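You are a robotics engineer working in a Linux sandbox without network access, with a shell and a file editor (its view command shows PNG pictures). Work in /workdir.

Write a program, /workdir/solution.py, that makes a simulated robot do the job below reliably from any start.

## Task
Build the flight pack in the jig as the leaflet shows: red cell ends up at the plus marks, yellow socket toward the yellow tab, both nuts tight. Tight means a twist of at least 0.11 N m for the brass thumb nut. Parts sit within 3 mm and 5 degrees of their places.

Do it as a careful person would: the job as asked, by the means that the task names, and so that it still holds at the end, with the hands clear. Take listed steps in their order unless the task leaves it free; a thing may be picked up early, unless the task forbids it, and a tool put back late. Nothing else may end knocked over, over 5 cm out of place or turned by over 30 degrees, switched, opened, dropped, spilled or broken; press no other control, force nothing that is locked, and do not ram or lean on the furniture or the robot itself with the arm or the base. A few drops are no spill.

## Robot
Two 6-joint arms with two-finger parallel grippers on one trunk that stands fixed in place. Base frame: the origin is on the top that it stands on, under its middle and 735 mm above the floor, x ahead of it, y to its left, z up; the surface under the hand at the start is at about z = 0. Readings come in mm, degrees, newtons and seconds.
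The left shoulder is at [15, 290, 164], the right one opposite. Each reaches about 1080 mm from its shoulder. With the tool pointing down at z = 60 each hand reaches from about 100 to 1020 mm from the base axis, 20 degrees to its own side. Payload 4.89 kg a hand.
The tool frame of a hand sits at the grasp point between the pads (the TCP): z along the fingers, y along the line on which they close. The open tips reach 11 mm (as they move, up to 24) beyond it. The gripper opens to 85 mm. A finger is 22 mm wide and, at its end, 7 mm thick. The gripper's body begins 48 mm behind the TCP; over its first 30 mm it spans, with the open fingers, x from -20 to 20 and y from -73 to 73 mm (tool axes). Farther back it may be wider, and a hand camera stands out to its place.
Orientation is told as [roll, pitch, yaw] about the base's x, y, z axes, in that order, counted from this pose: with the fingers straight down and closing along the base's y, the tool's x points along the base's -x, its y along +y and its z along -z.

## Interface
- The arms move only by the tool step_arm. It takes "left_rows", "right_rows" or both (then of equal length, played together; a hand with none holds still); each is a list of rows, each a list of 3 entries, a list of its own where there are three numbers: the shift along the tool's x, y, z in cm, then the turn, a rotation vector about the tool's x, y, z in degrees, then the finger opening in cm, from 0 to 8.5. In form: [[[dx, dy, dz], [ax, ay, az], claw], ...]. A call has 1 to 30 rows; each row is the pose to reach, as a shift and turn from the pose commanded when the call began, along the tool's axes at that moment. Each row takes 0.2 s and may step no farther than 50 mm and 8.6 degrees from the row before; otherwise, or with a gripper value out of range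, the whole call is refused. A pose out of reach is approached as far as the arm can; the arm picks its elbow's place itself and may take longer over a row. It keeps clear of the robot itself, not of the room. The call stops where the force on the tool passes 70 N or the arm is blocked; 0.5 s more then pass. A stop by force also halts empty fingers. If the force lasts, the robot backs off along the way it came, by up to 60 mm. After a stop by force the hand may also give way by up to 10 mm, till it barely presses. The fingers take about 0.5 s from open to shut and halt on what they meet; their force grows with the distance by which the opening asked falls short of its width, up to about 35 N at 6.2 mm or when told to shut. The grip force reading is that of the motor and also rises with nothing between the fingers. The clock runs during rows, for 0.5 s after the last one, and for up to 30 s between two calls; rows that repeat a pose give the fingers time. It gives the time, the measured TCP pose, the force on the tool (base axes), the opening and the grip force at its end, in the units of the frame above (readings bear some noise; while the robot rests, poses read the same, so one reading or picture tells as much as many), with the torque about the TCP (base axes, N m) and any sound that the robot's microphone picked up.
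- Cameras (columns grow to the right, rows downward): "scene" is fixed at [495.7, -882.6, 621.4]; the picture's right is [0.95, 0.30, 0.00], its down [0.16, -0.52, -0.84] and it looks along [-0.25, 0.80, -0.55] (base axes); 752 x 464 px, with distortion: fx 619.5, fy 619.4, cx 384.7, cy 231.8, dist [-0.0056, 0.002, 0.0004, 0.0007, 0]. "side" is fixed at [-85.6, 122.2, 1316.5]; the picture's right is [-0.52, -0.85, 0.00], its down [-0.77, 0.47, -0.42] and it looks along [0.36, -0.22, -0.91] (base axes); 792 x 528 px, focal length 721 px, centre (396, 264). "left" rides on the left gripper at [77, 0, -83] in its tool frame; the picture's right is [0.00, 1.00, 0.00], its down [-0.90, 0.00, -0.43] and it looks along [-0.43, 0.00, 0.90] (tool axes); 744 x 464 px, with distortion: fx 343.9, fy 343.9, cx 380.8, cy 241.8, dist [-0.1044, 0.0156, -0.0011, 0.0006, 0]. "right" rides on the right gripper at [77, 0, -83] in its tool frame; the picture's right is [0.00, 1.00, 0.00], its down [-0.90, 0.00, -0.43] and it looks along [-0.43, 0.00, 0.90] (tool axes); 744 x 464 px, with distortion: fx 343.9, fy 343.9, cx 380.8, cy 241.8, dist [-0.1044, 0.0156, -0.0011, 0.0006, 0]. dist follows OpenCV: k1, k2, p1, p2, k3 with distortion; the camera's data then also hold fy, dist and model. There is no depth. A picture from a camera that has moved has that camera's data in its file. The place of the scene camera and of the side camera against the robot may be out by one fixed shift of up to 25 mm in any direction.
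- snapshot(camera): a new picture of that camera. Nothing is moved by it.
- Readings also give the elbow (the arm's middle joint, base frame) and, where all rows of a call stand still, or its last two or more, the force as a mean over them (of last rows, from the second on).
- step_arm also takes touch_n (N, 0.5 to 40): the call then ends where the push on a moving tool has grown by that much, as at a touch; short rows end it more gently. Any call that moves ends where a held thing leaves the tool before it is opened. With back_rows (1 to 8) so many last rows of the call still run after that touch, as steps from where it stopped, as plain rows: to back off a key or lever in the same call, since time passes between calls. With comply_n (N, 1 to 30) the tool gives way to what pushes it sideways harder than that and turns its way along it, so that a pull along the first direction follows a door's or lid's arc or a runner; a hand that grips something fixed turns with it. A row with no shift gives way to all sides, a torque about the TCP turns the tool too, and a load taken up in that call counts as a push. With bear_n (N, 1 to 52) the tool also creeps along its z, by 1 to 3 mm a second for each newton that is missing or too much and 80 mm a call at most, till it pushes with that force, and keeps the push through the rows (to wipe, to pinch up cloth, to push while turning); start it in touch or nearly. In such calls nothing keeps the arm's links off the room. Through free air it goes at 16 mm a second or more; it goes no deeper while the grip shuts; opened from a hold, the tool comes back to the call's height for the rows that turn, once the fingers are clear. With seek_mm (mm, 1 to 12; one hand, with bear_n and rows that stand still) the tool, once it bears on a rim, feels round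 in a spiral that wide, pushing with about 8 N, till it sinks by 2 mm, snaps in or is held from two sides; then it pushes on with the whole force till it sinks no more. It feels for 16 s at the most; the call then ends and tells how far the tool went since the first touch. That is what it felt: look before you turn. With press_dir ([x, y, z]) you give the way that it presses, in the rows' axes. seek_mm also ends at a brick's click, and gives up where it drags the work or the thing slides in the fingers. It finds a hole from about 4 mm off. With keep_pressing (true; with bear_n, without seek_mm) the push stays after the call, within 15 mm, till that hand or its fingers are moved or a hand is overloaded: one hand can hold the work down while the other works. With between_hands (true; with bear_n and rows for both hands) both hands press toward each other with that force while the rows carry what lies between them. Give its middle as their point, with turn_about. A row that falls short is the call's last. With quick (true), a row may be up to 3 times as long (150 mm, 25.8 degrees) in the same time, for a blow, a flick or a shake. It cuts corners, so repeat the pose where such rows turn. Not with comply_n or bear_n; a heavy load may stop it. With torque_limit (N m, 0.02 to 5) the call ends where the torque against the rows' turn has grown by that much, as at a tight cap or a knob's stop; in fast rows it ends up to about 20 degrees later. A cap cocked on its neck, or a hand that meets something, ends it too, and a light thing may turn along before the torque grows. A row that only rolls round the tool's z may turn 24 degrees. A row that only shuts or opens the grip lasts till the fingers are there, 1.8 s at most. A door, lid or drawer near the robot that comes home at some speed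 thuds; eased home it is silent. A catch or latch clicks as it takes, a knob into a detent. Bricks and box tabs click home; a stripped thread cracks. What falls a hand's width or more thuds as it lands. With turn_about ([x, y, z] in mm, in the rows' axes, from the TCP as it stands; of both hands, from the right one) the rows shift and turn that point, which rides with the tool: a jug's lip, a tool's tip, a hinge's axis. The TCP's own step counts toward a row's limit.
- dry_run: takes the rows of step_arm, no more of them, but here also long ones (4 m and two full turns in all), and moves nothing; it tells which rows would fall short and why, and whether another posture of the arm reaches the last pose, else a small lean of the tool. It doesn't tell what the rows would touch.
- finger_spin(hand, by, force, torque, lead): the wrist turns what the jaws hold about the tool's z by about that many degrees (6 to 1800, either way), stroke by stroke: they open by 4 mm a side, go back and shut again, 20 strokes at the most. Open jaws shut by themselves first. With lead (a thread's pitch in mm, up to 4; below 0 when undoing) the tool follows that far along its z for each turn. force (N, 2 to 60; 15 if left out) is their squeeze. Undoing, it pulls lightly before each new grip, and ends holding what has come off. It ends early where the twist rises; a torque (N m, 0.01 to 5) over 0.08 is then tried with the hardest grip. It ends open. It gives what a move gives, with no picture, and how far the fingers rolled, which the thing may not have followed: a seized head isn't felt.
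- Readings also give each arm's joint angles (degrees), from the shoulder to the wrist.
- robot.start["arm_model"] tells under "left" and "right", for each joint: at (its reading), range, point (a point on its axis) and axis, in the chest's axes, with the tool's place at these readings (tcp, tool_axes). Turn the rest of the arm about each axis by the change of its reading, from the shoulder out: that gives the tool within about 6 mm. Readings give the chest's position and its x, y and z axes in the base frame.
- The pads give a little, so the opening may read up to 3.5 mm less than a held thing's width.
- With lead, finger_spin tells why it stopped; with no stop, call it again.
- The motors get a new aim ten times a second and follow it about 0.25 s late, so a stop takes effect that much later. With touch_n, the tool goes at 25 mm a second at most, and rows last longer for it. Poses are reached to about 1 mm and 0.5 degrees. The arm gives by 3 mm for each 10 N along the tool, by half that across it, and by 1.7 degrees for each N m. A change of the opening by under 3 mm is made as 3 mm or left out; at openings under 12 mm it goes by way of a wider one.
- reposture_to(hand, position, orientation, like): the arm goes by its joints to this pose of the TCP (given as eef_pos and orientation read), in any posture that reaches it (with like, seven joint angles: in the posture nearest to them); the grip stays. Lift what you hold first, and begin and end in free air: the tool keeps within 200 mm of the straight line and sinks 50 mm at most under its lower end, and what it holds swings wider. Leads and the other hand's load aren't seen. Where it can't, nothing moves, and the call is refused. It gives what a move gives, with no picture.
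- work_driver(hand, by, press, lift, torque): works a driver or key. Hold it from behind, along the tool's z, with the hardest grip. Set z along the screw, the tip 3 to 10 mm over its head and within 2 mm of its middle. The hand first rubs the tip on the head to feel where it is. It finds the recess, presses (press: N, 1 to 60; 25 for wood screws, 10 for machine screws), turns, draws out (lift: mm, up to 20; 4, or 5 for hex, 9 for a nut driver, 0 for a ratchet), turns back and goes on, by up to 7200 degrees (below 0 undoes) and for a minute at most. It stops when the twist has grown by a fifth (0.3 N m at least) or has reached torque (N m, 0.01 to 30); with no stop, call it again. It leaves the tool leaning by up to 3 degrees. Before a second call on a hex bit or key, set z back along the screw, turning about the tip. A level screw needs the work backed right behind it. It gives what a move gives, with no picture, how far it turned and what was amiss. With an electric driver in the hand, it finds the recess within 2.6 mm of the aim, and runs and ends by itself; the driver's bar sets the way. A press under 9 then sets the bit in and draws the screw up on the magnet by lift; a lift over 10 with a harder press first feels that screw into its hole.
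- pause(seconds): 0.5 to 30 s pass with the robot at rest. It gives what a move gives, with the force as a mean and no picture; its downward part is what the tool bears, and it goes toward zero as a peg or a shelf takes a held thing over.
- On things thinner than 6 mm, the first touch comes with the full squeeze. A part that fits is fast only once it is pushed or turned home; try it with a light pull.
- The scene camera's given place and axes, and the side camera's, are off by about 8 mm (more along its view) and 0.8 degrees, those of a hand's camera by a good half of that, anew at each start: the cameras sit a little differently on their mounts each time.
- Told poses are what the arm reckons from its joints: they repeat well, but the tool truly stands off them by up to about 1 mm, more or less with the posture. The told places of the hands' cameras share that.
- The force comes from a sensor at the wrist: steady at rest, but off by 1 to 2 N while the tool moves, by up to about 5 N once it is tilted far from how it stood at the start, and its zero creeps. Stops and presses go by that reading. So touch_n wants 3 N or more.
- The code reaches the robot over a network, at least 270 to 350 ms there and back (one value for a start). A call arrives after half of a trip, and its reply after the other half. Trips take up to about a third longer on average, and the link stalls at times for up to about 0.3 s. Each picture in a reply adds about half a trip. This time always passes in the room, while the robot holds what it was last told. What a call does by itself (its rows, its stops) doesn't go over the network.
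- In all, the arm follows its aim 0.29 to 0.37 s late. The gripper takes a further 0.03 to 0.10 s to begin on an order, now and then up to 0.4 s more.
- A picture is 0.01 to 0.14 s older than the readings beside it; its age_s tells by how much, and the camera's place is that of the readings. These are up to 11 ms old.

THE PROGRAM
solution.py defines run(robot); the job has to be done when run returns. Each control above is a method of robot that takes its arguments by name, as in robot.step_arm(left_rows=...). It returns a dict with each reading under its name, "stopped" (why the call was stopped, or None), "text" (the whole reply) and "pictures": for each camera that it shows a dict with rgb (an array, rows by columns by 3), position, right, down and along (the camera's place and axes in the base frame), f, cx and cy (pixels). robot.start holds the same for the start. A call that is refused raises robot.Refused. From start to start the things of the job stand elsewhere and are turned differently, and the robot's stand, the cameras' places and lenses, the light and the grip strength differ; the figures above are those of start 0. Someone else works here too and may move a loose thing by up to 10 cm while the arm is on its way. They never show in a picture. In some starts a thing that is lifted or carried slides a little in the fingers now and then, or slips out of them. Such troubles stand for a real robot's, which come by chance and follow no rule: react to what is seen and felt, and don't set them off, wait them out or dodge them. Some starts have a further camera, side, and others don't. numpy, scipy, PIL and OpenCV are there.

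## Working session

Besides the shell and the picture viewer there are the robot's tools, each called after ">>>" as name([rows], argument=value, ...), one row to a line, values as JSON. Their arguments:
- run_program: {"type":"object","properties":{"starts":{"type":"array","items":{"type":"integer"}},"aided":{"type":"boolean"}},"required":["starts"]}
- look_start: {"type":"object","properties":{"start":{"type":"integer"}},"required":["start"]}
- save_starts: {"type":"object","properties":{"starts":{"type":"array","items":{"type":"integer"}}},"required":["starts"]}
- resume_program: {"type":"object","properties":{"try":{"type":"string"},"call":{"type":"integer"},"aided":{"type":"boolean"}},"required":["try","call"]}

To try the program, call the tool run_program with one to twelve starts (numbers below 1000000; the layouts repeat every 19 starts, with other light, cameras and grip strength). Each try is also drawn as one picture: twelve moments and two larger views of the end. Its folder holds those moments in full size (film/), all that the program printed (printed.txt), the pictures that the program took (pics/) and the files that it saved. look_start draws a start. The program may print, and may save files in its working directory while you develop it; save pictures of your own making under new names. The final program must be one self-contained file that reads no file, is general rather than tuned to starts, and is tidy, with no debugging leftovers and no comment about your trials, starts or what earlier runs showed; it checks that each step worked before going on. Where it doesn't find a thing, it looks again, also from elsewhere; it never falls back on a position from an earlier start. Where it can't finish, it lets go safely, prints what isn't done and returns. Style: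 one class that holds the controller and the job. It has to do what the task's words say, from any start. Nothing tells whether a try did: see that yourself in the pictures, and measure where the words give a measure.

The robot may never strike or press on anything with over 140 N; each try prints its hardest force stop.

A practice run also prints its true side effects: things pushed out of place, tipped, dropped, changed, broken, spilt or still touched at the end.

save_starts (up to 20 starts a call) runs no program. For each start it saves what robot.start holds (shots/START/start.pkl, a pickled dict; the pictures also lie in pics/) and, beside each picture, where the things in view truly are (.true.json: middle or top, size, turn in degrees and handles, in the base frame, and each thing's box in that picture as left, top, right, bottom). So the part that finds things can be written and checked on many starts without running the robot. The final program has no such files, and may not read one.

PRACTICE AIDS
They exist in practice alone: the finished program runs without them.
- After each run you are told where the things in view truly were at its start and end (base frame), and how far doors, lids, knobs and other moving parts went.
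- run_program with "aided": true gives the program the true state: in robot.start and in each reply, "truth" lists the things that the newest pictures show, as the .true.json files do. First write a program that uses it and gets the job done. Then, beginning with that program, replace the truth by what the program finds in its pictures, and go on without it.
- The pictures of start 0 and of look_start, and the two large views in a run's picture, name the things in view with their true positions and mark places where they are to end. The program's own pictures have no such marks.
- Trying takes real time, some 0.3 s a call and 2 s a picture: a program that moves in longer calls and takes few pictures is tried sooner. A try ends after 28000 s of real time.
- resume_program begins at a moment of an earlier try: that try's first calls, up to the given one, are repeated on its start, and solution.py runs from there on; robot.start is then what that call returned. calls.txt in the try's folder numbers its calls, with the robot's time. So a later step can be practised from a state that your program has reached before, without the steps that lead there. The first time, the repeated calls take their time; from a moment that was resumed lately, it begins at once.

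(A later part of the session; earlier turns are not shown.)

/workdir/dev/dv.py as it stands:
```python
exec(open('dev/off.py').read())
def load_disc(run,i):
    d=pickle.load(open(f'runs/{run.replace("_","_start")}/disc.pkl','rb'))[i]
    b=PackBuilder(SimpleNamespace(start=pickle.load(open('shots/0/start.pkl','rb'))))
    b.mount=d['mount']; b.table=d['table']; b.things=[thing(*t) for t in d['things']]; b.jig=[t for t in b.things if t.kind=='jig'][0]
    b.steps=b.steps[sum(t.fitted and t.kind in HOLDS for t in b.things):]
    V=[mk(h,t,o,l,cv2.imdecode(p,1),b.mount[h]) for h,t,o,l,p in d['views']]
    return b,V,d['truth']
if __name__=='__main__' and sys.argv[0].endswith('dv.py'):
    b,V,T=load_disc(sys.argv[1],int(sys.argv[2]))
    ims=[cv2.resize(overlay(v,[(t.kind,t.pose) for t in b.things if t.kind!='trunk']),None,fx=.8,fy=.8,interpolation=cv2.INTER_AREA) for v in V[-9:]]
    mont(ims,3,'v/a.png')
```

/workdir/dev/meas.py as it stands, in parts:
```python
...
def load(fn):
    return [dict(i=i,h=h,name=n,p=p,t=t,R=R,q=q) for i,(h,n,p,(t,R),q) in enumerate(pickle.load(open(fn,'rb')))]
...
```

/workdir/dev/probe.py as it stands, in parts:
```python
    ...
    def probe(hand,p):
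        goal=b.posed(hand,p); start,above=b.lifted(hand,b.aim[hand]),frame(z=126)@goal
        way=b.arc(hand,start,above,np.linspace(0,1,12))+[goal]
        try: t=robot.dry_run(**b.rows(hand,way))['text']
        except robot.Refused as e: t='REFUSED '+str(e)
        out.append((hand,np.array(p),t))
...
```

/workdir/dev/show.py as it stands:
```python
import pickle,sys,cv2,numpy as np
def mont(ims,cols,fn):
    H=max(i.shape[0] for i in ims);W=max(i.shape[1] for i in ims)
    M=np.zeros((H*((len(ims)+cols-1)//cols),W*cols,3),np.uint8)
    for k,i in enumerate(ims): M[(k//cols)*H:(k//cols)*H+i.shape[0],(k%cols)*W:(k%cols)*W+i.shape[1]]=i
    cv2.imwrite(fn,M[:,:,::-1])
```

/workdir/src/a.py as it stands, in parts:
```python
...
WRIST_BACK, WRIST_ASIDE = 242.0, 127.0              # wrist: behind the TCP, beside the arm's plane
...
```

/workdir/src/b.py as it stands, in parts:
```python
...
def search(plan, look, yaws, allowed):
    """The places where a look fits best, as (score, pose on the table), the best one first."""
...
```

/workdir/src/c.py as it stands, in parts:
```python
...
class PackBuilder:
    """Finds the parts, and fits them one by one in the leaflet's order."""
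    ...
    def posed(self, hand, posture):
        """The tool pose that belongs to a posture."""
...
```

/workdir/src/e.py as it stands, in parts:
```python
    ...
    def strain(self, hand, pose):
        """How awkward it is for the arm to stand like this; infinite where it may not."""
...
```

```bash
cd /workdir && cat src/c.py
```

```text
# ------------------------------------------------------------------------------------ the controller

ARM_SCATTER = np.diag(np.square((0.3, 0.3, 0.3, 0.15, 0.15, 0.15)))
TRAVEL_HEIGHT = 126.0       # the hand and its load pass over the table at least this high
LOOKOUT_HEIGHT = 225.0      # an empty hand stays this high while a fallen part may lie on the pack
SURVEY = [(290, 130, 20, 0), (330, 260, 15, 18), (470, 270, 10, 20), (460, 80, 10, 0)]
ROUND_ABOUT = [(-135, -20, 50, 220), (-65, 0, -20, 150), (0, -50, 0, 220), (65, 0, 20, 150),
               (135, -20, -50, 190)]
TABLE = ((45, 760), (-640, 640))
SWEEP_OFFSETS = (0, -45, 45, -80)

# What to look for: the kinds, how many there are of them, the share of the outline that leaves no
# doubt, and their looks, each with the turns (roll, pitch, yaw) of the part that give this look.
Search = namedtuple("Search", "kinds total sure looks")
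UPRIGHT = [(0, 0, 0)]
SEARCHES = [
    Search(("leaflet",), 1, 0.0, {"leaflet": UPRIGHT}),
    Search(("stand",), 1, 0.5, {"stand": UPRIGHT}),
    Search(("carrier",), 1, 0.55, {"carrier": UPRIGHT, "carrier on its side": [(100, 0, 0), (-100, 0, 0)]}),
    Search(("cover",), 1, 0.65, {"cover": list(product((0, 180), [0], (0, 180))),
                                 "cover on its side": list(product((90, -90), [0], (0, 180))),
                                 "cover on its end": list(product([0], (90, -90), (0, 180)))}),
    Search(("board",), 1, 0.68, {"board": UPRIGHT + [(180, 0, 0), (180, 0, 180)]}),
    Search(CELLS, 6, 0.6, {"upright": UPRIGHT, "lying": [(0, 90, 0)]}),
    Search(("nut",), 2, 0.72, {"nut": UPRIGHT + [(0, 90, yaw) for yaw in range(0, 180, 30)]})]
YAWS = {"leaflet": range(-42, 43, 3), "upright": [0], "nut": [0]}

# How each part is held: its width there, how far along its x, and the height of the finger tips.
HOLDS = {"carrier": (49.0, 0.0, 13.5), "plus": (21.0, 0.0, 56.0), "minus": (21.0, 0.0, 60.0),
         "board": (13.4, 14.0, 5.0), "cover": (55.0, 0.0, 45.0), "nut": (17.0, 0.0, 9.5)}
LEANS = (0, 12, -12, 22, -22, 32, -32)

# Where a part can be pinched however it lies: its width there, and a frame whose y runs across it.
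CELL_PINCHES = [(21.0, frame(z=z)) for z in (42, 56, 28, 14)] + [(CELL_LENGTH, frame(z=35, roll=90))]
PINCHES = {
    "carrier": [(49.0, frame(x, z=21)) for x in (0, -38, 38)]
    + [(5.0, frame(*place, 52, yaw=90)) for place in STUDS],
    "plus": CELL_PINCHES, "minus": CELL_PINCHES,
    "board": [(13.4, frame(14, z=11)), (46.0, frame(z=1))],
    "cover": [(55.0, frame(x, z=z)) for x in (0, -32, 32) for z in (53, 22)]
    + [(COVER_HEIGHT, frame(x, y, COVER_HEIGHT / 2, roll=90)) for x in (-32, 32) for y in (-18, 18)],
    "nut": [(17.0, frame(z=z)) for z in (9, 13, 5)] + [(NUT_HEIGHT, frame(z=9, roll=90))]}

# How a part can be left on the table if not upright: the turns, by how far they are from that.
# A board that is left leaning comes down on its right side.
LYING = [(1, (0, 90, 0))]
RESTS = {"carrier": [(1, (100, 0, 0)), (1, (-100, 0, 0))], "plus": LYING, "minus": LYING,
         "board": [(1, (0, 60, 0)), (1, (0, -60, 0))], "nut": LYING + [(2, (180, 0, 0))],
         "cover": [(1, (0, 90, 0)), (1, (0, -90, 0)), (2, (90, 0, 0)), (2, (-90, 0, 0)), (2, (180, 0, 0))]}

THREAD_PITCH, NUT_TWIST, LEAST_TWIST = 0.8, 0.16, 0.125

# The leaflet's steps: the part, its seat on the carrier, how far above the seat it first meets the
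# pack, and how far above it the push ends, because of the next cells or because the thread begins.
Step = namedtuple("Step", "kind place entry rest")
CELL_TOP, COVER_TOP = POCKET_FLOOR + CELL_LENGTH, FLANGE_TOP + COVER_HEIGHT
STEPS = [
    Step("carrier", (0, 0, 0), 10, 0),
    *[Step("plus", (*PLUS_POCKETS[i], POCKET_FLOOR), BLOCK_TOP - POCKET_FLOOR, 0) for i in (1, 0, 2)],
    *[Step("minus", (*place, POCKET_FLOOR), BLOCK_TOP - POCKET_FLOOR, 11) for place in MINUS_POCKETS],
    Step("board", (0, 0, CELL_TOP), STUD_TOP - CELL_TOP, 0),
    Step("cover", (0, 0, FLANGE_TOP), STUD_TOP - FLANGE_TOP, 0),
    *[Step("nut", (*place, COVER_TOP), STUD_TOP - COVER_TOP, 4.5) for place in STUDS]]


@lru_cache(maxsize=None)
def rests(kind):
    """The poses in which a part can be left on the table, each with its rank."""
    return [(0, resting(kind))] + [(rank, resting(kind, *turn) @ frame(yaw=spin)) for rank, turn in RESTS[kind]
                                   for spin in range(0, 360, 30 if kind in ROUND else 360)]


class PackBuilder:
    """Finds the parts, and fits them one by one in the leaflet's order."""

    def __init__(self, robot):
        self.robot = robot
        self.state = robot.start
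        self.base = {hand: np.array(robot.start["arm_model"][hand]["point"][0][:2]) for hand in SIDE}
        self.aim = {hand: self.tool(hand) for hand in SIDE}
        self.doubt = {hand: ARM_SCATTER.copy() for hand in SIDE}
        self.miss = np.zeros(6)
        self.opening = {hand: 85.0 for hand in SIDE}
        self.mount = {hand: CAMERA_MOUNT for hand in SIDE}
        self.table = {}
        self.load = {hand: None for hand in SIDE}
        self.things = [thing("trunk", frame(), True)]
        self.jig = self.last_part = self.last_hand = None
        self.steps = list(STEPS)

    # ------------------------------------------------------------------------------------ moving

    def tool(self, hand):
        """Where the tool is measured to be."""
        return frame(*self.state[hand + "_eef_pos"], *self.state[hand + "_orientation"]) @ DOWN

    def posture(self, hand, pose):
        """A tool pose as the arm sees it: heading, wrist radius, height, two leans and twist."""
        x, y = pose[:2, 3] - WRIST_BACK * pose[:2, 2] - self.base[hand]
        radius = max(np.hypot(x, y), WRIST_ASIDE)
        heading = np.degrees(np.arctan2(y, x) + SIDE[hand] * np.arcsin(WRIST_ASIDE / radius))
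        turned = Rotation.from_matrix((frame(yaw=-heading) @ pose @ DOWN)[:3, :3])
        return np.r_[heading, radius, pose[2, 3], turned.as_euler("YXZ", degrees=True)]

    def posed(self, hand, posture):
        """The tool pose that belongs to a posture."""
        heading, radius, z, pitch, roll, twist = posture
        pose = frame(yaw=heading) @ frame(roll=roll, pitch=pitch) @ frame(yaw=twist) @ DOWN
        bearing = np.radians(heading) - SIDE[hand] * np.arcsin(WRIST_ASIDE / radius)
        wrist = self.base[hand] + radius * np.array([np.cos(bearing), np.sin(bearing)])
        pose[:3, 3] = *(wrist + WRIST_BACK * pose[:2, 2]), z
        return pose

    def arc(self, hand, start, goal, shares):
        """Poses on the way round the arm's base from start to goal."""
        first, last = self.posture(hand, start), self.posture(hand, goal)
        return [self.posed(hand, first + share * (last - first)) for share in shares]

    def rows(self, hand, poses):
        """The poses as the rows of a call, with turns that count on past half a turn."""
        rows, before = [], np.zeros(3)
        for pose in poses:
            step = inv(self.aim[hand]) @ pose
            turn = rotation_vector(step)
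            before = turn * (1 - 360 / norm(turn)) if norm(turn - before) > 180 else turn
            rows.append([(step[:3, 3] / 10).tolist(), before.tolist(), float(self.opening[hand]) / 10])
        return {hand + "_rows": rows}

    def play(self, hand, poses, **options):
        """Run the poses as one call. Gives the reason why it stopped, if it did."""
        self.state = self.robot.step_arm(**self.rows(hand, poses), **options)
        self.note('played', hand)
        if self.state["stopped"]:
            self.resume(hand)
        else:
            self.track(hand, poses[-1])
        part = self.load[hand]
        if part:
            part.pose = self.tool(hand) @ part.grip
            if not self.is_between_fingers(hand, part.width):
                self.load[hand] = None
                raise RuntimeError(f"the {name(part.kind)} has slipped out of the fingers")
        return self.state["stopped"]

    def is_between_fingers(self, hand, width):
        return -4.5 < self.state[hand + "_opening"] - width < 3.5

    def resume(self, hand):
        """Take the measured pose for the commanded one, after the robot has changed that itself."""
        self.aim[hand], self.doubt[hand] = self.tool(hand), ARM_SCATTER.copy()

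    def track(self, hand, aim):
        """Keep up with the commanded pose, from which rows count, by a Kalman filter."""
        way = (aim - self.aim[hand])[:3, 3]
        lever = np.eye(6)
        lever[:3, 3:] = np.radians(np.cross(np.eye(3), way)).T
        doubt = lever @ self.doubt[hand] @ lever.T + ARM_SCATTER * 0.01
        gain = doubt @ inv(doubt + ARM_SCATTER) * (norm(way) > 2)
        self.miss = difference(aim, self.tool(hand))
        self.aim[hand], self.doubt[hand] = nudge(aim, gain @ self.miss), doubt - gain @ doubt

    def glide(self, hand, way):
        """Follow a way through free air; way gives the poses for shares from 0 to 1."""
        poses = way(np.linspace(0, 1, 21))
        steps = np.array([difference(a, b) for a, b in zip(poses, poses[1:])])
        stride = 32.0 if self.load[hand] else 45.0
        count = 30 * max(norm(steps[:, :3], axis=1).max() / stride, norm(steps[:, 3:], axis=1).max() / 8)
        legs = int(count / 28) + 1
        eased = np.linspace(0, 1, int(count / legs) + 2)[1:]
        eased = np.r_[eased ** 2 * (3 - 2 * eased), 1]
        for leg in range(legs):
            if self.play(hand, way((leg + eased) / legs)):
                raise RuntimeError(f"the {hand} hand was stopped: {self.state['stopped']}")
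        if norm(self.miss[:3]) > 6 or norm(self.miss[3:]) > 2:
            self.resume(hand)
            raise RuntimeError(f"the {hand} hand did not get to its place")

    def shift(self, hand, goal):
        """Go straight to a pose through free air."""
        start = self.aim[hand]
        self.glide(hand, lambda shares: [nudge(start, share * difference(start, goal)) for share in shares])

    def feel(self, hand, goal, force=5.0):
        """Go straight toward a pose till something is touched. Gives how far short that ends."""
        start, doubt = self.aim[hand], self.doubt[hand]
        way = difference(start, goal)
        count = int(np.clip(norm(way[:3]) / 3, 2, 29))
        stopped = self.play(hand, [nudge(start, way * (i + 1) / count) for i in range(count)], touch_n=force)
        short = (goal - self.tool(hand))[:3, 3] @ way[:3] / norm(way[:3])
        if stopped:
            self.aim[hand] = nudge(start, way * (1 - short / norm(way[:3])))
            self.doubt[hand] = doubt + ARM_SCATTER * 0.2
        self.note('feel', hand, float(short), stopped and stopped[:70], self.state[hand + '_ft_force'], self.state[hand + '_ft_torque'], difference(self.aim[hand], self.tool(hand)))
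        return short

    def set_fingers(self, hand, opening):
        self.opening[hand] = opening
        self.play(hand, [self.aim[hand]] * 3)

    def in_reach(self, hand, goal, over=TRAVEL_HEIGHT):
        """Whether the arm can go round to this far over the goal and down to it."""
        start, above = self.lifted(hand, self.aim[hand]), frame(z=over) @ goal
        way = self.arc(hand, start, above, np.linspace(0, 1, 12)) + [goal]
        return "fall short" not in self.robot.dry_run(**self.rows(hand, way))["text"]

    def boxes(self, hand):
        """The hand and what it holds, as boxes in the tool frame."""
        boxes = gripper_boxes(self.opening[hand])
        if self.load[hand]:
            points = carry(self.load[hand].grip, skin(self.load[hand].kind))
            boxes = np.r_[boxes, [np.c_[points.min(axis=0), points.max(axis=0)]]]
        return boxes

    def lifted(self, hand, pose):
        """The pose, raised if need be till the hand and its load pass over all that stands about."""
        piled = self.points([one for one in self.others(None) if not one.fitted])[:, 2].max(initial=0)
        return frame(z=max(0.0, max(TRAVEL_HEIGHT, piled + 16) - underside(pose, self.boxes(hand)))) @ pose

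    def rise(self, hand, least=0.0):
        """Go straight up, out of the reach of the things on the table."""
        goal = self.lifted(hand, frame(z=least) @ self.aim[hand])
        if goal[2, 3] > self.aim[hand][2, 3] + 2:
            self.shift(hand, goal)

    def travel(self, hand, goal):
        """Rise, go round to above the goal, clear of the leaflet, and come down to it."""
        boxes = self.boxes(hand)
        leaflet = self.points([other for other in self.things if other.kind == "leaflet"])
        start, end = self.lifted(hand, self.aim[hand]), self.lifted(hand, goal)
        for height in range(150, 400, 40):
            between = self.arc(hand, start, end, np.linspace(0.1, 0.9, 9))
            if all(clearance(pose, boxes, leaflet) > 15 for pose in between):
                break
            start, end = (at_height(pose, max(pose[2, 3], height)) for pose in (start, end))
        self.rise(hand, start[2, 3] - self.aim[hand][2, 3])
        self.glide(hand, lambda shares: [self.lifted(hand, pose) for pose in self.arc(hand, start, end, shares)])
        if end[2, 3] > goal[2, 3] + 2:
            self.shift(hand, goal)

    def loose(self):
        return [one for one in self.things if not one.fitted]

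    def points(self, things):
        return np.concatenate([np.zeros((0, 3))] + [carry(one.pose, skin(one.kind)) for one in things])

    def shoulder_is_clear(self, hand, heading, points, margin):
        """Whether the shoulder, which swings low, stays off these points up to this heading."""
        x, y = ((points[:, :2] - self.base[hand]) @ frame(yaw=heading)[:2, :2]).T
        return not ((np.hypot(x, y) < 240) & (x < SHOULDER_RADIUS + margin) & (SIDE[hand] * y < 0)).any()

    def park(self, hand):
        """Fold the arm up high and, once it is known what stands beside it, out to its side."""
        heading = self.posture(hand, self.aim[hand])[0]
        if any(part.kind == "carrier" for part in self.things):
            points = self.points(self.loose())
            headings = SIDE[hand] * np.arange(20, -45, -5)
            heading = next((one for one in headings if self.shoulder_is_clear(hand, one, points, 28)), heading)
        goal = self.posed(hand, (heading, 300, 620, 0, 0, 0))
        if norm(difference(self.aim[hand], goal)) > 10:
            self.travel(hand, goal)

    def take_over(self, hand):
        """Get the other arm out of this one's way."""
        self.park("left" if hand == "right" else "right")

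    # ----------------------------------------------------------------------------------- looking

    def view(self, hand):
        picture = self.robot.snapshot(camera=hand)["pictures"][hand]
        view = SimpleNamespace(
            hand=hand, tool=self.tool(hand), opening=self.state[hand + "_opening"],
            lens={key: picture[key] for key in ("f", "fy", "cx", "cy", "dist")},
            image=cv2.GaussianBlur(picture["rgb"].astype(np.float32), (0, 0), 0.6))
        set_mount(view, self.mount[hand])
        return view

    def sweep(self, hand, offset=0):
        """Views from high up over this hand's half of the table."""
        self.take_over(hand)
        side, views = SIDE[hand], []
        for x, y, back, outward in SURVEY:
            self.travel(hand, frame(x + offset, side * (y - abs(offset)), 330, side * outward, back) @ DOWN)
            views.append(self.view(hand))
        self.table.setdefault(hand, table_colour(views))
        return views

    def look_about(self, hand, spot, lowest=0):
        """Views from all round a spot, as far as the hand can get there."""
        self.take_over(hand)
        views, points = [], self.points(self.things)
        for twist, x, y, z in ROUND_ABOUT:
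            above = self.posture(hand, frame(*spot[:2], max(z, lowest)) @ DOWN)
            pose = self.lifted(hand, self.posed(hand, np.r_[above[:5], twist]) @ frame(x, y))
            if self.strain(hand, pose) < np.inf and self.room(pose, 85, points) > 20 \
                    and self.in_reach(hand, pose, 0):
                self.travel(hand, pose)
                views.append(self.view(hand))
        return views

    def find_jig(self, views):
        for _, pose in search(plan_views(views, self.table, TABLE), "jig", range(0, 360, 5), 1)[:3]:
            pose, share = best(fit([view], "jig", pose, (15, 15, 22, 0, 0, 5)) for view in views)
            if share > 0.7:
                return thing("jig", at_height(pose, 0), True)
        return None

    def calibrate(self, hand, views):
        """Work out how the camera sits on the hand, from these views and more all round the jig."""
        views, sightings = views + self.look_about(hand, self.jig.pose[:3, 3]), []
        for view in views:
            pose, share = fit([view], "jig", self.jig.pose, (20, 20, 22, 0, 0, 3))
            pose, share = fit([view], "jig", pose, (3, 3, 3, 2, 2, 1))
            slopes = edge_evidence([view], "jig", pose, (), frame(*pose[:3, 3]), 2)[1]
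            if share > 0.6 and len(slopes) > 150:
                arm = np.array((1, 1, 1, 0.1, 0.1, 0.1)) * (0.3 + 0.004 * norm((view.tool - pose)[:2, 3]))
                doubt = inv(slopes.T @ slopes) + np.diag(arm ** 2)
                sightings.append((view.tool, inv(view.camera) @ pose, np.linalg.cholesky(inv(doubt)).T))
        if len(sightings) < 5:
            raise RuntimeError(f"the {hand} camera does not see the jig well")

        def misfit(guess):
            mount, jig = CAMERA_MOUNT @ frame(*guess[:6]), frame(*guess[6:8], yaw=guess[8])
            return np.concatenate([guess[:6] / (10, 10, 10, 1, 1, 1)] + [
                weights @ difference(jig, tool @ mount @ seen) for tool, seen, weights in sightings])

        start = np.r_[np.zeros(6), self.jig.pose[:2, 3], yaw_of(self.jig.pose)]
        found = least_squares(misfit, start, loss="soft_l1", f_scale=2.0).x
        self.mount[hand] = CAMERA_MOUNT @ frame(*found[:6])
        self.jig.pose = frame(*found[6:8], yaw=found[8])
        self.note('cal', hand, found, len(sightings), misfit(found).std())
        for view in views:
            set_mount(view, self.mount[hand])
        return views
```

```bash
cd /workdir && cat src/d.py; cat dev/common.py dev/tail.py dev/chaos.py dev/probe.py dev/mk.sh
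```

```text
    def vacant(self, places, things):
        """Which of the places on the table none of these things stands on."""
        free = np.ones(places.shape[:-1], bool)
        for one in things:
            corners = carry(one.pose, np.concatenate([piece.corners for piece in SHAPES[one.kind]]))
            edges = ConvexHull(corners[:, :2]).equations
            free &= (places @ edges[:, :2].T + edges[:, 2]).max(axis=-1) > 4
        return free

    def floor_at(self, pose):
        """The height of what a part at this place stands on."""
        for kind, top in (("stand", STAND_TOP), ("jig", JIG_TOP)):
            if not self.vacant(pose[None, :2, 3], [one for one in self.things if one.kind == kind])[0]:
                return top
        return 0.0

    def tint(self, views, colour, points):
        """How much of a colour the views show at these points, from 0 to 1."""
        amounts = []
        for view in views:
            pixels = project(view, points)
            values = sample(view.image, pixels)[sample(view.free, pixels) == 1]
            amounts.extend(colour_maps(values, self.table[view.hand])[colour])
        self.note('red', colour, float(sum(amounts) / max(len(amounts), 1)), len(amounts))
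        return sum(amounts) / max(len(amounts), 1)

    def polarity(self, views, pose):
        """The kind of a standing cell, by whether the views show its upper end red."""
        red = self.tint(views, "red", carry(pose, level(circle(15), CELL_LENGTH - 1)))
        return "plus" if red > 0.3 else "minus"

    def colours_agree(self, views, kind, pose):
        """Whether a cell's red end, or the board's yellow socket, shows as it should in this pose."""
        if kind == "board" and tilt_of(pose) > 90:
            return self.tint(views, "yellow", carry(pose, level(patch(56, 10), 0))) < 0.08
        if kind == "board":
            return self.tint(views, "yellow", carry(pose, level(patch(20, 8, 14), 14))) > 0.3
        return kind not in CELLS or tilt_of(pose) > 45 or self.polarity(views, pose) == kind

    def identify(self, views, wanted, look, place, span):
        """The thing that a look found within span of this place, and the share of its outline that shows."""
        if look == "leaflet":
            return thing(look, fit(views, look, place, (8, 15, 0, 0, 0, 5), self.things)[0]), 1.0
        kind, fits = self.polarity(views, place) if look == "upright" else wanted.kinds[0], []
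        for turn in wanted.looks[look]:
            found = thing(kind, place @ resting(kind, *turn))
            for scale in (1, 0.5, 0.25):
                found.pose, share = fit(views, kind, found.pose, np.multiply(span, scale), self.things,
                                        frame(*middle(found)))
            possible = self.points([found])[:, 2].min() > -4 and (
                kind in CELLS or self.colours_agree(views, kind, found.pose))
            fits.append((found, share * possible))
        found, share = best(fits)
        if kind in ROUND:
            straighten(found)
        if kind in CELLS and tilt_of(found.pose) < 45:
            found.kind = self.polarity(views, found.pose)
        self.note('identify', look, found.kind, middle(found), yaw_of(found.pose), tilt_of(found.pose), share, np.array([s for _, s in fits]))
        return found, share

    def lacking(self, kind):
        """Whether fewer things like this are known than there are."""
        wanted = next(entry for entry in SEARCHES if kind in entry.kinds)
        return sum(one.kind in wanted.kinds for one in self.things) < wanted.total

    def seek(self, views, plan, wanted, look):
        """Candidates for parts that rest in the open."""
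        under = "stand" if wanted.kinds == CELLS else None
        free = self.vacant(plan.places, [one for one in self.things if one.kind != under])
        places = search(plan, look, YAWS.get(look, range(0, 360, 6)), free)[:2 * wanted.total + 2]
        self.note('score', look, [round(float(score), 2) for score, _ in places])
        span = 10 if wanted.kinds[0] in ROUND else 16
        return [self.identify(views, wanted, look, at_height(place, self.floor_at(place)), (span, span, 0, 0, 0, 12))
                for _, place in places]

    def hunt(self, views, wanted, look):
        """Candidates for a part that has fallen on or against something, near where the last was handled."""
        green = [one for one in self.things if wanted.kinds == CELLS and one.kind in (*CELLS, "board")]
        plan = plan_views([without(view, green) for view in views], self.table,
                          [(at - 210, at + 210) for at in middle(self.last_part)[:2]])
        return [self.identify(views, wanted, look, place, (8, 8, 10, 12, 12, 10))
                for place in rummage(plan, look, self.points(self.things))[:6]]

    def sighting(self, views, kind, step, others):
        """The pose of a part at or just above a step's seat, and the share of its outline that shows."""
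        pose, share = best(fit(views, kind, frame(z=z) @ self.seat(step), (2, 2, 5, 1, 1, 1), others)
                           for z in {0, step.rest})
        return thing(kind, pose), share * (tilt_of(pose) < 3 and self.colours_agree(views, kind, pose))

    def check_seats(self, views, wanted):
        """Candidates for a part that has fallen into a free seat."""
        return [self.sighting(views, self.polarity(views, self.seat(step)) if step.kind in CELLS else step.kind,
                              step, self.things) for step in self.steps if step.kind in wanted.kinds]

    def admit(self, candidates, least):
        """Note the clearest of the candidates, as long as they are lacking and have room."""
        for found, share in sorted(candidates, key=lambda entry: -entry[1]):
            hollow = ("stand", "carrier") if found.kind in CELLS else ("stand",)
            solids = [one for one in self.things if one.kind not in hollow and found.kind != "cover"]
            if share > least and self.lacking(found.kind) and all(overlap(found, one) < 0.15 for one in solids):
                found.fitted = found.kind not in HOLDS
                self.things.append(found)

    def discover(self, views):
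        """Find all that is not yet part of the pack. Tells whether nothing is lacking.

        The part that was handled last may lie anyhow, so it takes more to be sure of its kind.
        """
        self.things = [one for one in self.things if one.fitted]
        plan = plan_views(views, self.table, TABLE)
        for wanted in SEARCHES:
            kind, candidates = wanted.kinds[0], []
            least = wanted.sure if self.last_part.kind in wanted.kinds else 0.5
            for look in wanted.looks:
                if self.lacking(kind):
                    candidates += self.seek(views, plan, wanted, look)
                    self.admit(candidates, least)
            if self.lacking(kind):
                self.admit(self.check_seats(views, wanted), 0.54)
            for look in wanted.looks:
                if self.lacking(kind) and kind in HOLDS:
                    candidates += self.hunt(views, wanted, look)
                    self.admit(candidates, least)
            self.admit(candidates, 0.5)
        self.note('discovered', views)
        return not any(self.lacking(wanted.kinds[0]) for wanted in SEARCHES)

    def look_round(self, offset):
        return [view for hand in SIDE for view in self.sweep(hand, offset)]

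    def take_stock(self, views, offsets):
        """Find the parts in these views, and look from further places while one is lacking."""
        for offset in offsets:
            if self.discover(views):
                return
            views = views + self.look_round(offset)
        self.discover(views)

    def survey(self):
        """Find the jig, calibrate both cameras on it and find the parts."""
        for hand in SIDE:
            self.rise(hand, max(0, 350 - self.aim[hand][2, 3]))
        views = []
        for offset in SWEEP_OFFSETS:
            views += self.look_round(offset)
            self.jig = self.find_jig(views)
            if self.jig:
                break
        else:
            raise RuntimeError("the jig is not in sight")
        views = [view for hand in ("right", "left")
                 for view in self.calibrate(hand, [view for view in views if view.hand == hand])]
        self.things.append(self.jig)
        self.last_part, self.last_hand = self.jig, "left"
        self.take_stock(views, SWEEP_OFFSETS[1:])


import pickle, traceback
np.set_printoptions(precision=2,suppress=True,linewidth=200)
SHOTS=[]; LOG=[]; DISC=[]
def _pack(v): return (v.hand,v.tool,v.opening,v.lens,cv2.imencode('.png',v.image.round().astype(np.uint8))[1])
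def _note(s,*a):
    if a[0]=='played':
        t=[l for l in s.state['text'].split('\n') if not l.startswith(('left','right','chest','time'))]
        if not t: return
        a=('reply',a[1],' | '.join(t)[:300],s.tool(a[1])[:3,3],s.state[a[1]+'_opening'])
    if a[0]=='discovered':
        DISC.append(dict(views=[_pack(v) for v in a[1]],mount=dict(s.mount),table=s.table,things=[(t.kind,t.pose,t.fitted) for t in s.things],truth=TRUTH[-len(a[1]):]))
        a=('discovered',len(DISC)-1,' '.join(f"{t.kind}({t.pose[0,3]:.0f},{t.pose[1,3]:.0f},{yaw_of(t.pose):.0f}{'' if abs(t.pose[2,3])<6 else ',z%.0f'%t.pose[2,3]}{'' if stands(t) else ',tilt%.0f'%tilt_of(t.pose)})" for t in s.things if not t.fitted))
    if a[0]=='mishap': a=('MISHAP',traceback.format_exc().strip().split('\n')[-1],[l.split()[-1] for l in traceback.format_exc().split('\n') if l.startswith('  File')])
    LOG.append(' '.join(map(str,[getattr(s,'calls',0),f"{s.state['time']:.0f}s",*[round(float(x),2) if isinstance(x,float) else x for x in a]])))
def _show(s,tag,v,kind,pose,share,d):
    _note(s,tag,kind,'#%d'%len(SHOTS),float(share),d)
    SHOTS.append(dict(tag=tag,kind=kind,pose=pose,share=share,view=_pack(v),mount=s.mount[v.hand],things=[(t.kind,t.pose,t.fitted) for t in s.things],truth=TRUTH[-1] if TRUTH else None))
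PackBuilder.note=_note; PackBuilder.show=_show
TRUTH=[]
class Counted:
    def __init__(s,r): s.r=r; s.start=r.start; s.Refused=r.Refused; s.n=0
    def __getattr__(s,k):
        def f(**a):
            s.n+=1; s.b.calls=s.n; o=getattr(s.r,k)(**a)
            if k=='snapshot': TRUTH.append(o.get('truth'))
            return o
        return f
def _save():
    pickle.dump(SHOTS,open('shots.pkl','wb')); pickle.dump(DISC,open('disc.pkl','wb')); open('log.txt','w').write('\n'.join(LOG)+'\n')
def run(robot):
    r=Counted(robot); b=r.b=PackBuilder(r)
    try: b.build()
    except Exception: traceback.print_exc()
    _save()
SEED=3
CHANCE={'carrier':.8,'plus':.4,'minus':.4,'board':.9,'cover':.9,'nut':.7}
class Chaos(PackBuilder):
    """Lets parts fall on purpose, to practise the recovery."""
    when=None; drops=0
    def persist(s):
        s.drops=0; super().persist()
    def insert(s,plan,step):
        s.when=None
        if s.drops<1 and s.rng.random()<CHANCE[step.kind]: s.when=int(s.rng.choice([0,1,1,1,1,2,2]))
        return super().insert(plan,step)
    def play(s,hand,poses,**o):
        part=s.load[hand]
        if part and s.when is not None:
            s.when-=1
            if s.when<0:
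                s.when=None; s.drops+=1
                poses=poses[:s.rng.integers(max(1,len(poses)//3),len(poses))+1]
                rows=s.rows(hand,poses)
                for r in rows[hand+'_rows'][-2:]: r[2]=min(8.5,(part.width+14)/10)
                s.state=s.robot.step_arm(**rows); s.resume(hand); s.note('DROP',part.kind,s.tool(hand)[:3,3])
                poses=[s.aim[hand]]*3; o={}
        return super().play(hand,poses,**o)
def run(robot):
    r=Counted(robot); b=r.b=Chaos(r); b.rng=np.random.default_rng([SEED,int(abs(robot.start['left_eef_pos'][1])*10)])
    try: b.build()
    except Exception: traceback.print_exc()
    _save()
def run(robot):
    b=PackBuilder(robot); out=[]; rng=np.random.default_rng(0)
    for hand in SIDE: b.rise(hand,60); b.travel(hand,b.posed(hand,(SIDE[hand]*20,300,620,0,0,0)))
    def probe(hand,p):
        goal=b.posed(hand,p); start,above=b.lifted(hand,b.aim[hand]),frame(z=126)@goal
        way=b.arc(hand,start,above,np.linspace(0,1,12))+[goal]
        try: t=robot.dry_run(**b.rows(hand,way))['text']
        except robot.Refused as e: t='REFUSED '+str(e)
        out.append((hand,np.array(p),t))
    for p in [(75.6,580.67,32.1,14,-37.86,67.89),(75.6,580.67,32.1,14,-37.86,-112.11),(27.37,483.43,59.92,43.04,46.83,142.01),(59.7,651.57,59.92,60,0,0)]: probe('right',p)
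    for i in range(1800):
        hand='right' if i%2 else 'left'; tilt=rng.uniform(25,62); az=rng.uniform(0,360)
        R=Rotation.from_rotvec(tilt*np.array([np.cos(np.radians(az)),np.sin(np.radians(az)),0]),degrees=True).as_euler('YXZ',degrees=True)
        probe(hand,(-SIDE[hand]*rng.uniform(0,85),rng.uniform(200,900),rng.uniform(20,70),R[0],R[1],rng.uniform(-165,165)))
    pickle.dump(out,open('probe.pkl','wb'))
cd /workdir; cat src/?.py dev/common.py dev/${1:-tail}.py > solution.py; python3 -c "import ast;ast.parse(open('solution.py').read())"; wc -l solution.py; date
```

```bash
cd /workdir && sh dev/mk.sh && cat dev/off.py dev/t9.py dev/base.py && python3 - <<'E'
import pickle,numpy as np,re,collections
np.set_printoptions(precision=1,suppress=True,linewidth=200)
o=pickle.load(open('runs/028_start5/probe.pkl','rb'))
for h,p,t in o[:4]: print(h,p,t[:500],'\n')
c=collections.Counter()
for h,p,t in o[4:]:
    c[re.sub(r'[-\d.]+','#',t)[:160]]+=1
for k,v in c.most_common(15): print(v,k)
E
```

```text
1606 solution.py
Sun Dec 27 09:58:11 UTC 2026
import sys,pickle,time,glob;sys.path.insert(0,'dev')
exec(''.join(open(f).read() for f in sorted(glob.glob('src/?.py'))))
from show import mont
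np.set_printoptions(precision=2,suppress=True,linewidth=160)
LOG=[]
PackBuilder.note=lambda s,*a: LOG.append(" ".join(str(round(float(x),2) if isinstance(x,float) else x) for x in a if not isinstance(x,list) or a[0]=="score"))
def mk(h,tool,opening,lens,im,mount):
    v=SimpleNamespace(hand=h,tool=tool,opening=opening,lens=lens,image=im.astype(np.float32)); set_mount(v,mount); return v
def builder(fn):
    d=pickle.load(open(fn,'rb')); b=PackBuilder(SimpleNamespace(start=pickle.load(open('shots/0/start.pkl','rb'))))
    b.mount=d['mount']; b.table=d['table']; b.jig=thing('jig',d['jig'],True); b.things.append(b.jig)
    return b,[mk(*v,b.mount[v[0]]) for v in d["views"]],d['truth']
def overlay(v,items,zoom=1,size=None,others=()):
    uv=np.concatenate([project(v,carry(p,outline(v,k,p,others)[0])) for k,p in items]); im=(255*(v.image/255)**.75).astype(np.uint8)
    if size is None or not len(uv): M=np.array([[1.,0,0],[0,1,0]]); size=size or im.shape[1::-1]; zoom=1
    else:
        c=(uv.min(0)+uv.max(0))/2; zoom=zoom or min(5,.8*min(np.array(size)/(np.ptp(uv,axis=0)+1))); M=np.array([[zoom,0,size[0]/2-zoom*c[0]],[0,zoom,size[1]/2-zoom*c[1]]])
    im=cv2.warpAffine(im,M,size,flags=cv2.INTER_CUBIC)
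    for u in uv: cv2.circle(im,tuple(np.round(M@[*u,1]).astype(int)),1 if zoom>1.5 else 0,(255,0,255),-1)
    return im
NAME={'carrier':'carrier','board':'board','cover':'cover','plus':'lithium','minus':'lithium','nut':'nut','leaflet':'leaflet','stand':'stand'}
MID={'carrier':(5.5,0,49),'board':(0,0,8),'cover':(0,0,38),'plus':(0,0,35),'minus':(0,0,35),'nut':(0,0,9),'leaflet':(96,0,133),'stand':(0,0,12)}
def compare(things,truth):
    o=[]
    for t in things:
        if t.kind not in NAME: continue
        c=carry(t.pose,MID[t.kind]); T=[x for x in truth if NAME[t.kind] in x['name']]
        if not T: o.append(t.kind+'?'); continue
        x=min(T,key=lambda x:norm(x['centre']-c)); e=norm(x['centre']-c); dy=(yaw_of(t.pose)-x['yaw']-(90 if t.kind=='leaflet' else 0)+180)%360-180
        if t.kind=='stand': dy=(dy+90)%180-90
        o.append(f"{t.kind[:4]}:{e:.0f}"+(f"/{dy:.0f}" if t.kind not in('plus','minus','nut') else '')+('!POL' if t.kind in CELLS and (x['tilt']==180)!=(t.kind=='minus') else ''))
    return ' '.join(o)
exec(open('dev/dv.py').read())
r,i,k=sys.argv[1].split(':'); b,V,T=load_disc(r,int(i)); part=[t for t in b.loose() if t.kind==k][0]
b.in_reach=lambda *a: True
t=time.time(); P=sorted(b.ways_to_clear(part),key=lambda p:p.cost); print(len(P),time.time()-t)
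for p in P[:8]:
    pose=b.spare_pose(p.hand,part,p.grip,p.width)
    print(p.hand,round(p.cost),p.grip[:3,3],'lean',round(180-tilt_of(p.grip)),b.posture(p.hand,part.pose@p.grip),None if pose is None else (pose[:3,3],round(tilt_of(pose)),b.posture(p.hand,pose@p.grip)),round(time.time()-t))
import numpy as np, cv2, pickle, time
from scipy.spatial.transform import Rotation as Rot
R0=np.diag([-1.,1.,-1.])
def rz(d): return Rot.from_euler('z',d,degrees=True).as_matrix()
def ry(d): return Rot.from_euler('y',d,degrees=True).as_matrix()
def rx(d): return Rot.from_euler('x',d,degrees=True).as_matrix()
class B:
    def __init__(s,robot):
        s.r=robot; s.last=robot.start; s.claw={h:min(8.5,robot.start[h+'_opening']/10) for h in('left','right')}; s.n=0
    def pose(s,h):
        return np.array(s.last[h+'_eef_pos'],float), Rot.from_euler('xyz',s.last[h+'_orientation'],degrees=True).as_matrix()@R0
    def step(s,**k):
        s.last=s.r.step_arm(**k); 
        if s.last['stopped']: print('STOP',s.last['stopped'])
        return s.last
    def move(s,h,p,R=None,claw=None,v=40,w=8,**k):
        if claw is not None: s.claw[h]=claw
        for it in range(4):
            p0,Ra=s.pose(h)
            if R is None: R=Ra
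            d=Ra.T@(np.array(p,float)-p0); rv=Rot.from_matrix(Ra.T@R).as_rotvec(degrees=True)
            n=max(1,int(np.ceil(max(np.linalg.norm(d)/v,np.linalg.norm(rv)/w))))
            rows=[[list(d*i/n/10),list(rv*i/n),s.claw[h]] for i in range(1,n+1)]
            s.step(**{h+'_rows':rows[:30]},**k)
            if n<=30 or s.last['stopped']: break
        return s.last
    def grip(s,h,c):
        s.claw[h]=c
        return s.step(**{h+'_rows':[[[0,0,0],[0,0,0],c]]})
    def snap(s,h,name=None):
        r=s.r.snapshot(camera=h); p=r['pictures'][h]
        if name: pickle.dump((p,r.get('truth')),open(name+'.pkl','wb'))
        return p
    def camat(s,h,target,dist,R):
        al=R@np.array([-0.43,0,0.903]); c=np.array(target)-al*dist
        return s.move(h,c-R@np.array([77,0,-83.]),R)
right [ 75.6 580.7  32.1  14.  -37.9  67.9] right hand would fall short: row 13 (row 13: the arm would meet the other arm; short by 7.0 mm and 0.0 degrees; no clear posture reaches the last pose from here; it does with the tool turned by [8.0, 13.0, 0.0] degrees about the base axes) 

right [  75.6  580.7   32.1   14.   -37.9 -112.1] right hand would fall short: row 13 (row 13: the arm would meet the other arm; short by 7.0 mm and 0.0 degrees; no clear posture reaches the last pose from here; it does with the tool turned by [8.0, 13.0, 0.0] degrees about the base axes) 

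right [ 27.4 483.4  59.9  43.   46.8 142. ] every row is in reach 

right [ 59.7 651.6  59.9  60.    0.    0. ] every row is in reach 

1253 every row is in reach
41 left hand would fall short: row # (row #: the arm would meet the robot's body; short by # mm and # degrees; no clear posture reaches the last pose from here; it
36 right hand would fall short: row # (row #: the arm would meet the robot's body; short by # mm and # degrees; no clear posture reaches the last pose from here; i
33 left hand would fall short: row #, #, # (row #: the arm would meet the other arm; short by # mm and # degrees; no clear posture reaches the last pose from here)
32 right hand would fall short: row #, #, # (row #: the arm would meet the other arm; short by # mm and # degrees; no clear posture reaches the last pose from here
29 right hand would fall short: row #, # (row #: the arm would meet the robot's body; short by # mm and # degrees; no clear posture reaches the last pose from here
28 left hand would fall short: row #, # (row #: the arm would meet the other arm; short by # mm and # degrees; no clear posture reaches the last pose from here; it
27 left hand would fall short: row #, #, # (row #: the arm would meet the robot's body; short by # mm and # degrees; no clear posture reaches the last pose from he
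26 right hand would fall short: row #, # (row #: the arm would meet the other arm; short by # mm and # degrees; no clear posture reaches the last pose from here)
26 left hand would fall short: row #, # (row #: the arm would meet the other arm; short by # mm and # degrees; no clear posture reaches the last pose from here)
25 right hand would fall short: row #, #, # (row #: the arm would meet the robot's body; short by # mm and # degrees; no clear posture reaches the last pose from h
23 left hand would fall short: row #, # (row #: the arm would meet the robot's body; short by # mm and # degrees; no clear posture reaches the last pose from here;
17 right hand would fall short: row # (row #: the arm would meet the robot's body; short by # mm and # degrees; another posture of the arm reaches the last pose)
17 right hand would fall short: row #, # (row #: the arm would meet the other arm; short by # mm and # degrees; no clear posture reaches the last pose from here; i
16 left hand would fall short: row # (row #: the arm would meet the robot's body; short by # mm and # degrees; another posture of the arm reaches the last pose)
```

```bash
cd /workdir && cat > dev/t12.py <<'E'
exec(open('dev/off.py').read())
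import re,collections
o=pickle.load(open('runs/028_start5/probe.pkl','rb'))[4:]
b=PackBuilder(SimpleNamespace(start=pickle.load(open('shots/5/start.pkl','rb')) if glob.glob('shots/5/start.pkl') else pickle.load(open('shots/0/start.pkl','rb'))))
print(b.base)
R=[]
for h,p,t in o:
    pose=b.posed(h,p); ok='fall short' not in t and 'REFUSED' not in t
    why=re.search(r'row \d+: ([^;]*)',t); why=why.group(1) if why else t[:30]
    st=b.strain(h,pose)
    R.append((h,p,ok,why,st,pose))
c=collections.Counter((r[4]<np.inf,r[3]) for r in R)
for k,v in sorted(c.items()): print(k,v)
for why in set(r[3] for r in R):
    if 'every' in why: continue
    L=[r for r in R if r[3]==why and r[4]<np.inf]
    print(why,len(L))
    for r in L[:25]:
        w=r[5][:3,3]-WRIST_BACK*r[5][:3,2]; print('  ',r[0],r[1].round(0),'tcp',r[5][:3,3].round(0),'wrist',w.round(0))
E
python3 dev/t12.py
```

```text
{'left': array([ 60., 420.]), 'right': array([  60., -420.])}
(False, 'every row is in reach') 359
(False, 'joint 3 at its end (1 is at the shoulder)') 20
(False, 'the arm would meet the other arm') 82
(False, "the arm would meet the robot's body") 73
(np.True_, 'every row is in reach') 894
(np.True_, 'the arm would meet the other arm') 151
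(np.True_, "the arm would meet the robot's body") 221
joint 3 at its end (1 is at the shoulder) 0
the arm would meet the other arm 151
   left [-76. 776.  44.  -6.  30. -88.] tcp [ 249. -343.   44.] wrist [ 127. -353.  253.]
   left [ -78.  736.   66.   15.  -56. -123.] tcp [-111. -324.   66.] wrist [  92. -315.  196.]
   right [  74.  644.   45.   13.   25. -111.] tcp [  2. 204.  45.] wrist [114. 222. 259.]
   right [ 73. 691.  35.  14. -58.  88.] tcp [319. 179.  35.] wrist [132. 267. 160.]
   left [-81. 702.  69. -18. -27.  25.] tcp [ -60. -362.   69.] wrist [  37. -281.  276.]
   right [ 70. 479.  35. -27.   4. -74.] tcp [123. 166.  35.] wrist [100.  57. 249.]
   right [ 71. 657.  32.  -6. -47. 143.] tcp [325. 188.  32.] wrist [152. 230. 196.]
   left [-85. 743.  62.   7. -51. -79.] tcp [-192. -319.   62.] wrist [  -2. -321.  212.]
   right [  75.  621.   59.   23.  -51. -103.] tcp [266.  92.  59.] wrist [100. 200. 199.]
   left [-73. 527.  61. -31. -36.   8.] tcp [ -18. -243.   61.] wrist [  88. -106.  230.]
   left [ -62.  792.   36.   39.  -18. -114.] tcp [ 176. -238.   36.] wrist [ 309. -331.  215.]
   right [ 73. 635.  30.  -1.  41.  62.] tcp [-30. 263.  30.] wrist [121. 212. 212.]
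   left [ -70.  827.   31.   43.  -45. -154.] tcp [  24. -339.   31.] wrist [ 224. -390.  157.]
   left [-68. 788.  39.  28.   1. 104.] tcp [ 192. -241.   39.] wrist [ 229. -350.  252.]
   right [  77.  779.   63.   42.  -31. -130.] tcp [196. 196.  63.] wrist [104. 358. 217.]
   right [  74.  721.   30.   41.  -41. -137.] tcp [258. 136.  30.] wrist [139. 296. 166.]
   left [-71. 681.  69.  20.  17.  85.] tcp [ 202. -155.   69.] wrist [ 160. -253.  286.]
   right [ 78. 832.  60. -41.   9. -58.] tcp [ 95. 572.  60.] wrist [103. 411. 241.]
   right [ 82. 811.  64.  28.  21.  -8.] tcp [-61. 297.  64.] wrist [ 41. 391. 263.]
   right [ 76. 863.  29. -15.  42. 110.] tcp [  4. 522.  29.] wrist [149. 439. 204.]
   left [-73. 754.  44.  36.  45.  18.] tcp [ 285. -183.   44.] wrist [ 150. -329.  182.]
   right [ 77. 475.  66. -42.   4.  60.] tcp [ 58. 215.  66.] wrist [ 39.  55. 246.]
   left [-77. 747.  42.  29.   5. 155.] tcp [  93. -207.   42.] wrist [  99. -326.  253.]
   left [-76. 738.  64. -22.  23. -65.] tcp [ 223. -375.   64.] wrist [ 110. -316.  270.]
   right [ 81. 765.  57. -11. -46. -67.] tcp [227. 351.  57.] wrist [ 48. 345. 221.]
the arm would meet the robot's body 221
   left [ -3. 212.  61.  48.  -5. 136.] tcp [ 40. 271.  61.] wrist [221. 283. 221.]
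   left [ -52.  220.   56.  -26.   -3. -160.] tcp [126. 108.  56.] wrist [ 70. 200. 273.]
   right [  79.  246.   62.   -6.  -53. -143.] tcp [ 168. -210.   62.] wrist [ -24. -189.  208.]
   left [-74. 242.  39.  51.  37. -23.] tcp [ 94. 372.  39.] wrist [ -3. 187. 160.]
   right [ 66. 416.  33.  -8.  43. 120.] tcp [-34.  83.  33.] wrist [106.  -6. 210.]
   left [-60. 522.  45.  47. -18.  96.] tcp [50. 25. 45.] wrist [200. -83. 201.]
   left [-33. 252.  44.  30.  37. -24.] tcp [170. 369.  44.] wrist [172. 195. 212.]
   left [-50. 289.  56.  26. -48. -73.] tcp [-54.  79.  56.] wrist [130. 139. 202.]
   right [ 44. 217.  28.  59.  16. 127.] tcp [ -89. -296.   28.] wrist [ 100. -207.  149.]
   right [ 83. 275.  43.  44.  15. -35.] tcp [-119. -317.   43.] wrist [ -36. -162.  209.]
   left [-79. 531.  65.  26. -12. -13.] tcp [-34. -20.  65.] wrist [  35. -110.  278.]
   left [ -6. 219.  53.  18.  58. -92.] tcp [206. 485.  53.] wrist [226. 276. 174.]
   left [ -84.  500.   62.   28.  -47. -160.] tcp [-197.  -19.   62.] wrist [-12. -75. 208.]
   right [  52.  210.   26.   46.   11. -112.] tcp [ -79. -315.   26.] wrist [  63. -210.  191.]
   left [-79. 368.  34.   3.  38. -41.] tcp [145.  96.  34.] wrist [  1.  57. 224.]
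   right [ 84. 211.  39.   7. -31. -55.] tcp [  72. -276.   39.] wrist [ -50. -240.  244.]
   left [-73. 200.  52.  50. -22. -66.] tcp [-152.  373.   52.] wrist [-16. 235. 196.]
   left [-43. 260.  42. -34.  20. -69.] tcp [288. 147.  42.] wrist [139. 173. 232.]
   right [ 29. 200.  44.  11.  46.  36.] tcp [ 22. -96.  44.] wrist [ 134. -234.  209.]
   right [ 73. 450.  48.  18.  22.   1.] tcp [-39. -11.  48.] wrist [ 67.  30. 262.]
   right [ 32. 232.  68. -40. -19.   7.] tcp [ 325. -200.   68.] wrist [ 159. -210.  245.]
   left [-23. 252.  54. -35.   8.  99.] tcp [349. 195.  54.] wrist [209. 217. 251.]
   right [ 48. 215.  48.  43. -25. 118.] tcp [  57. -386.   48.] wrist [  83. -206.  208.]
   left [  -6.  229.   48.   27.   -3. -104.] tcp [128. 274.  48.] wrist [237. 275. 264.]
   right [ 51. 268.  64.   8.  58. 152.] tcp [-63. -41.  64.] wrist [ 108. -156.  190.]
```

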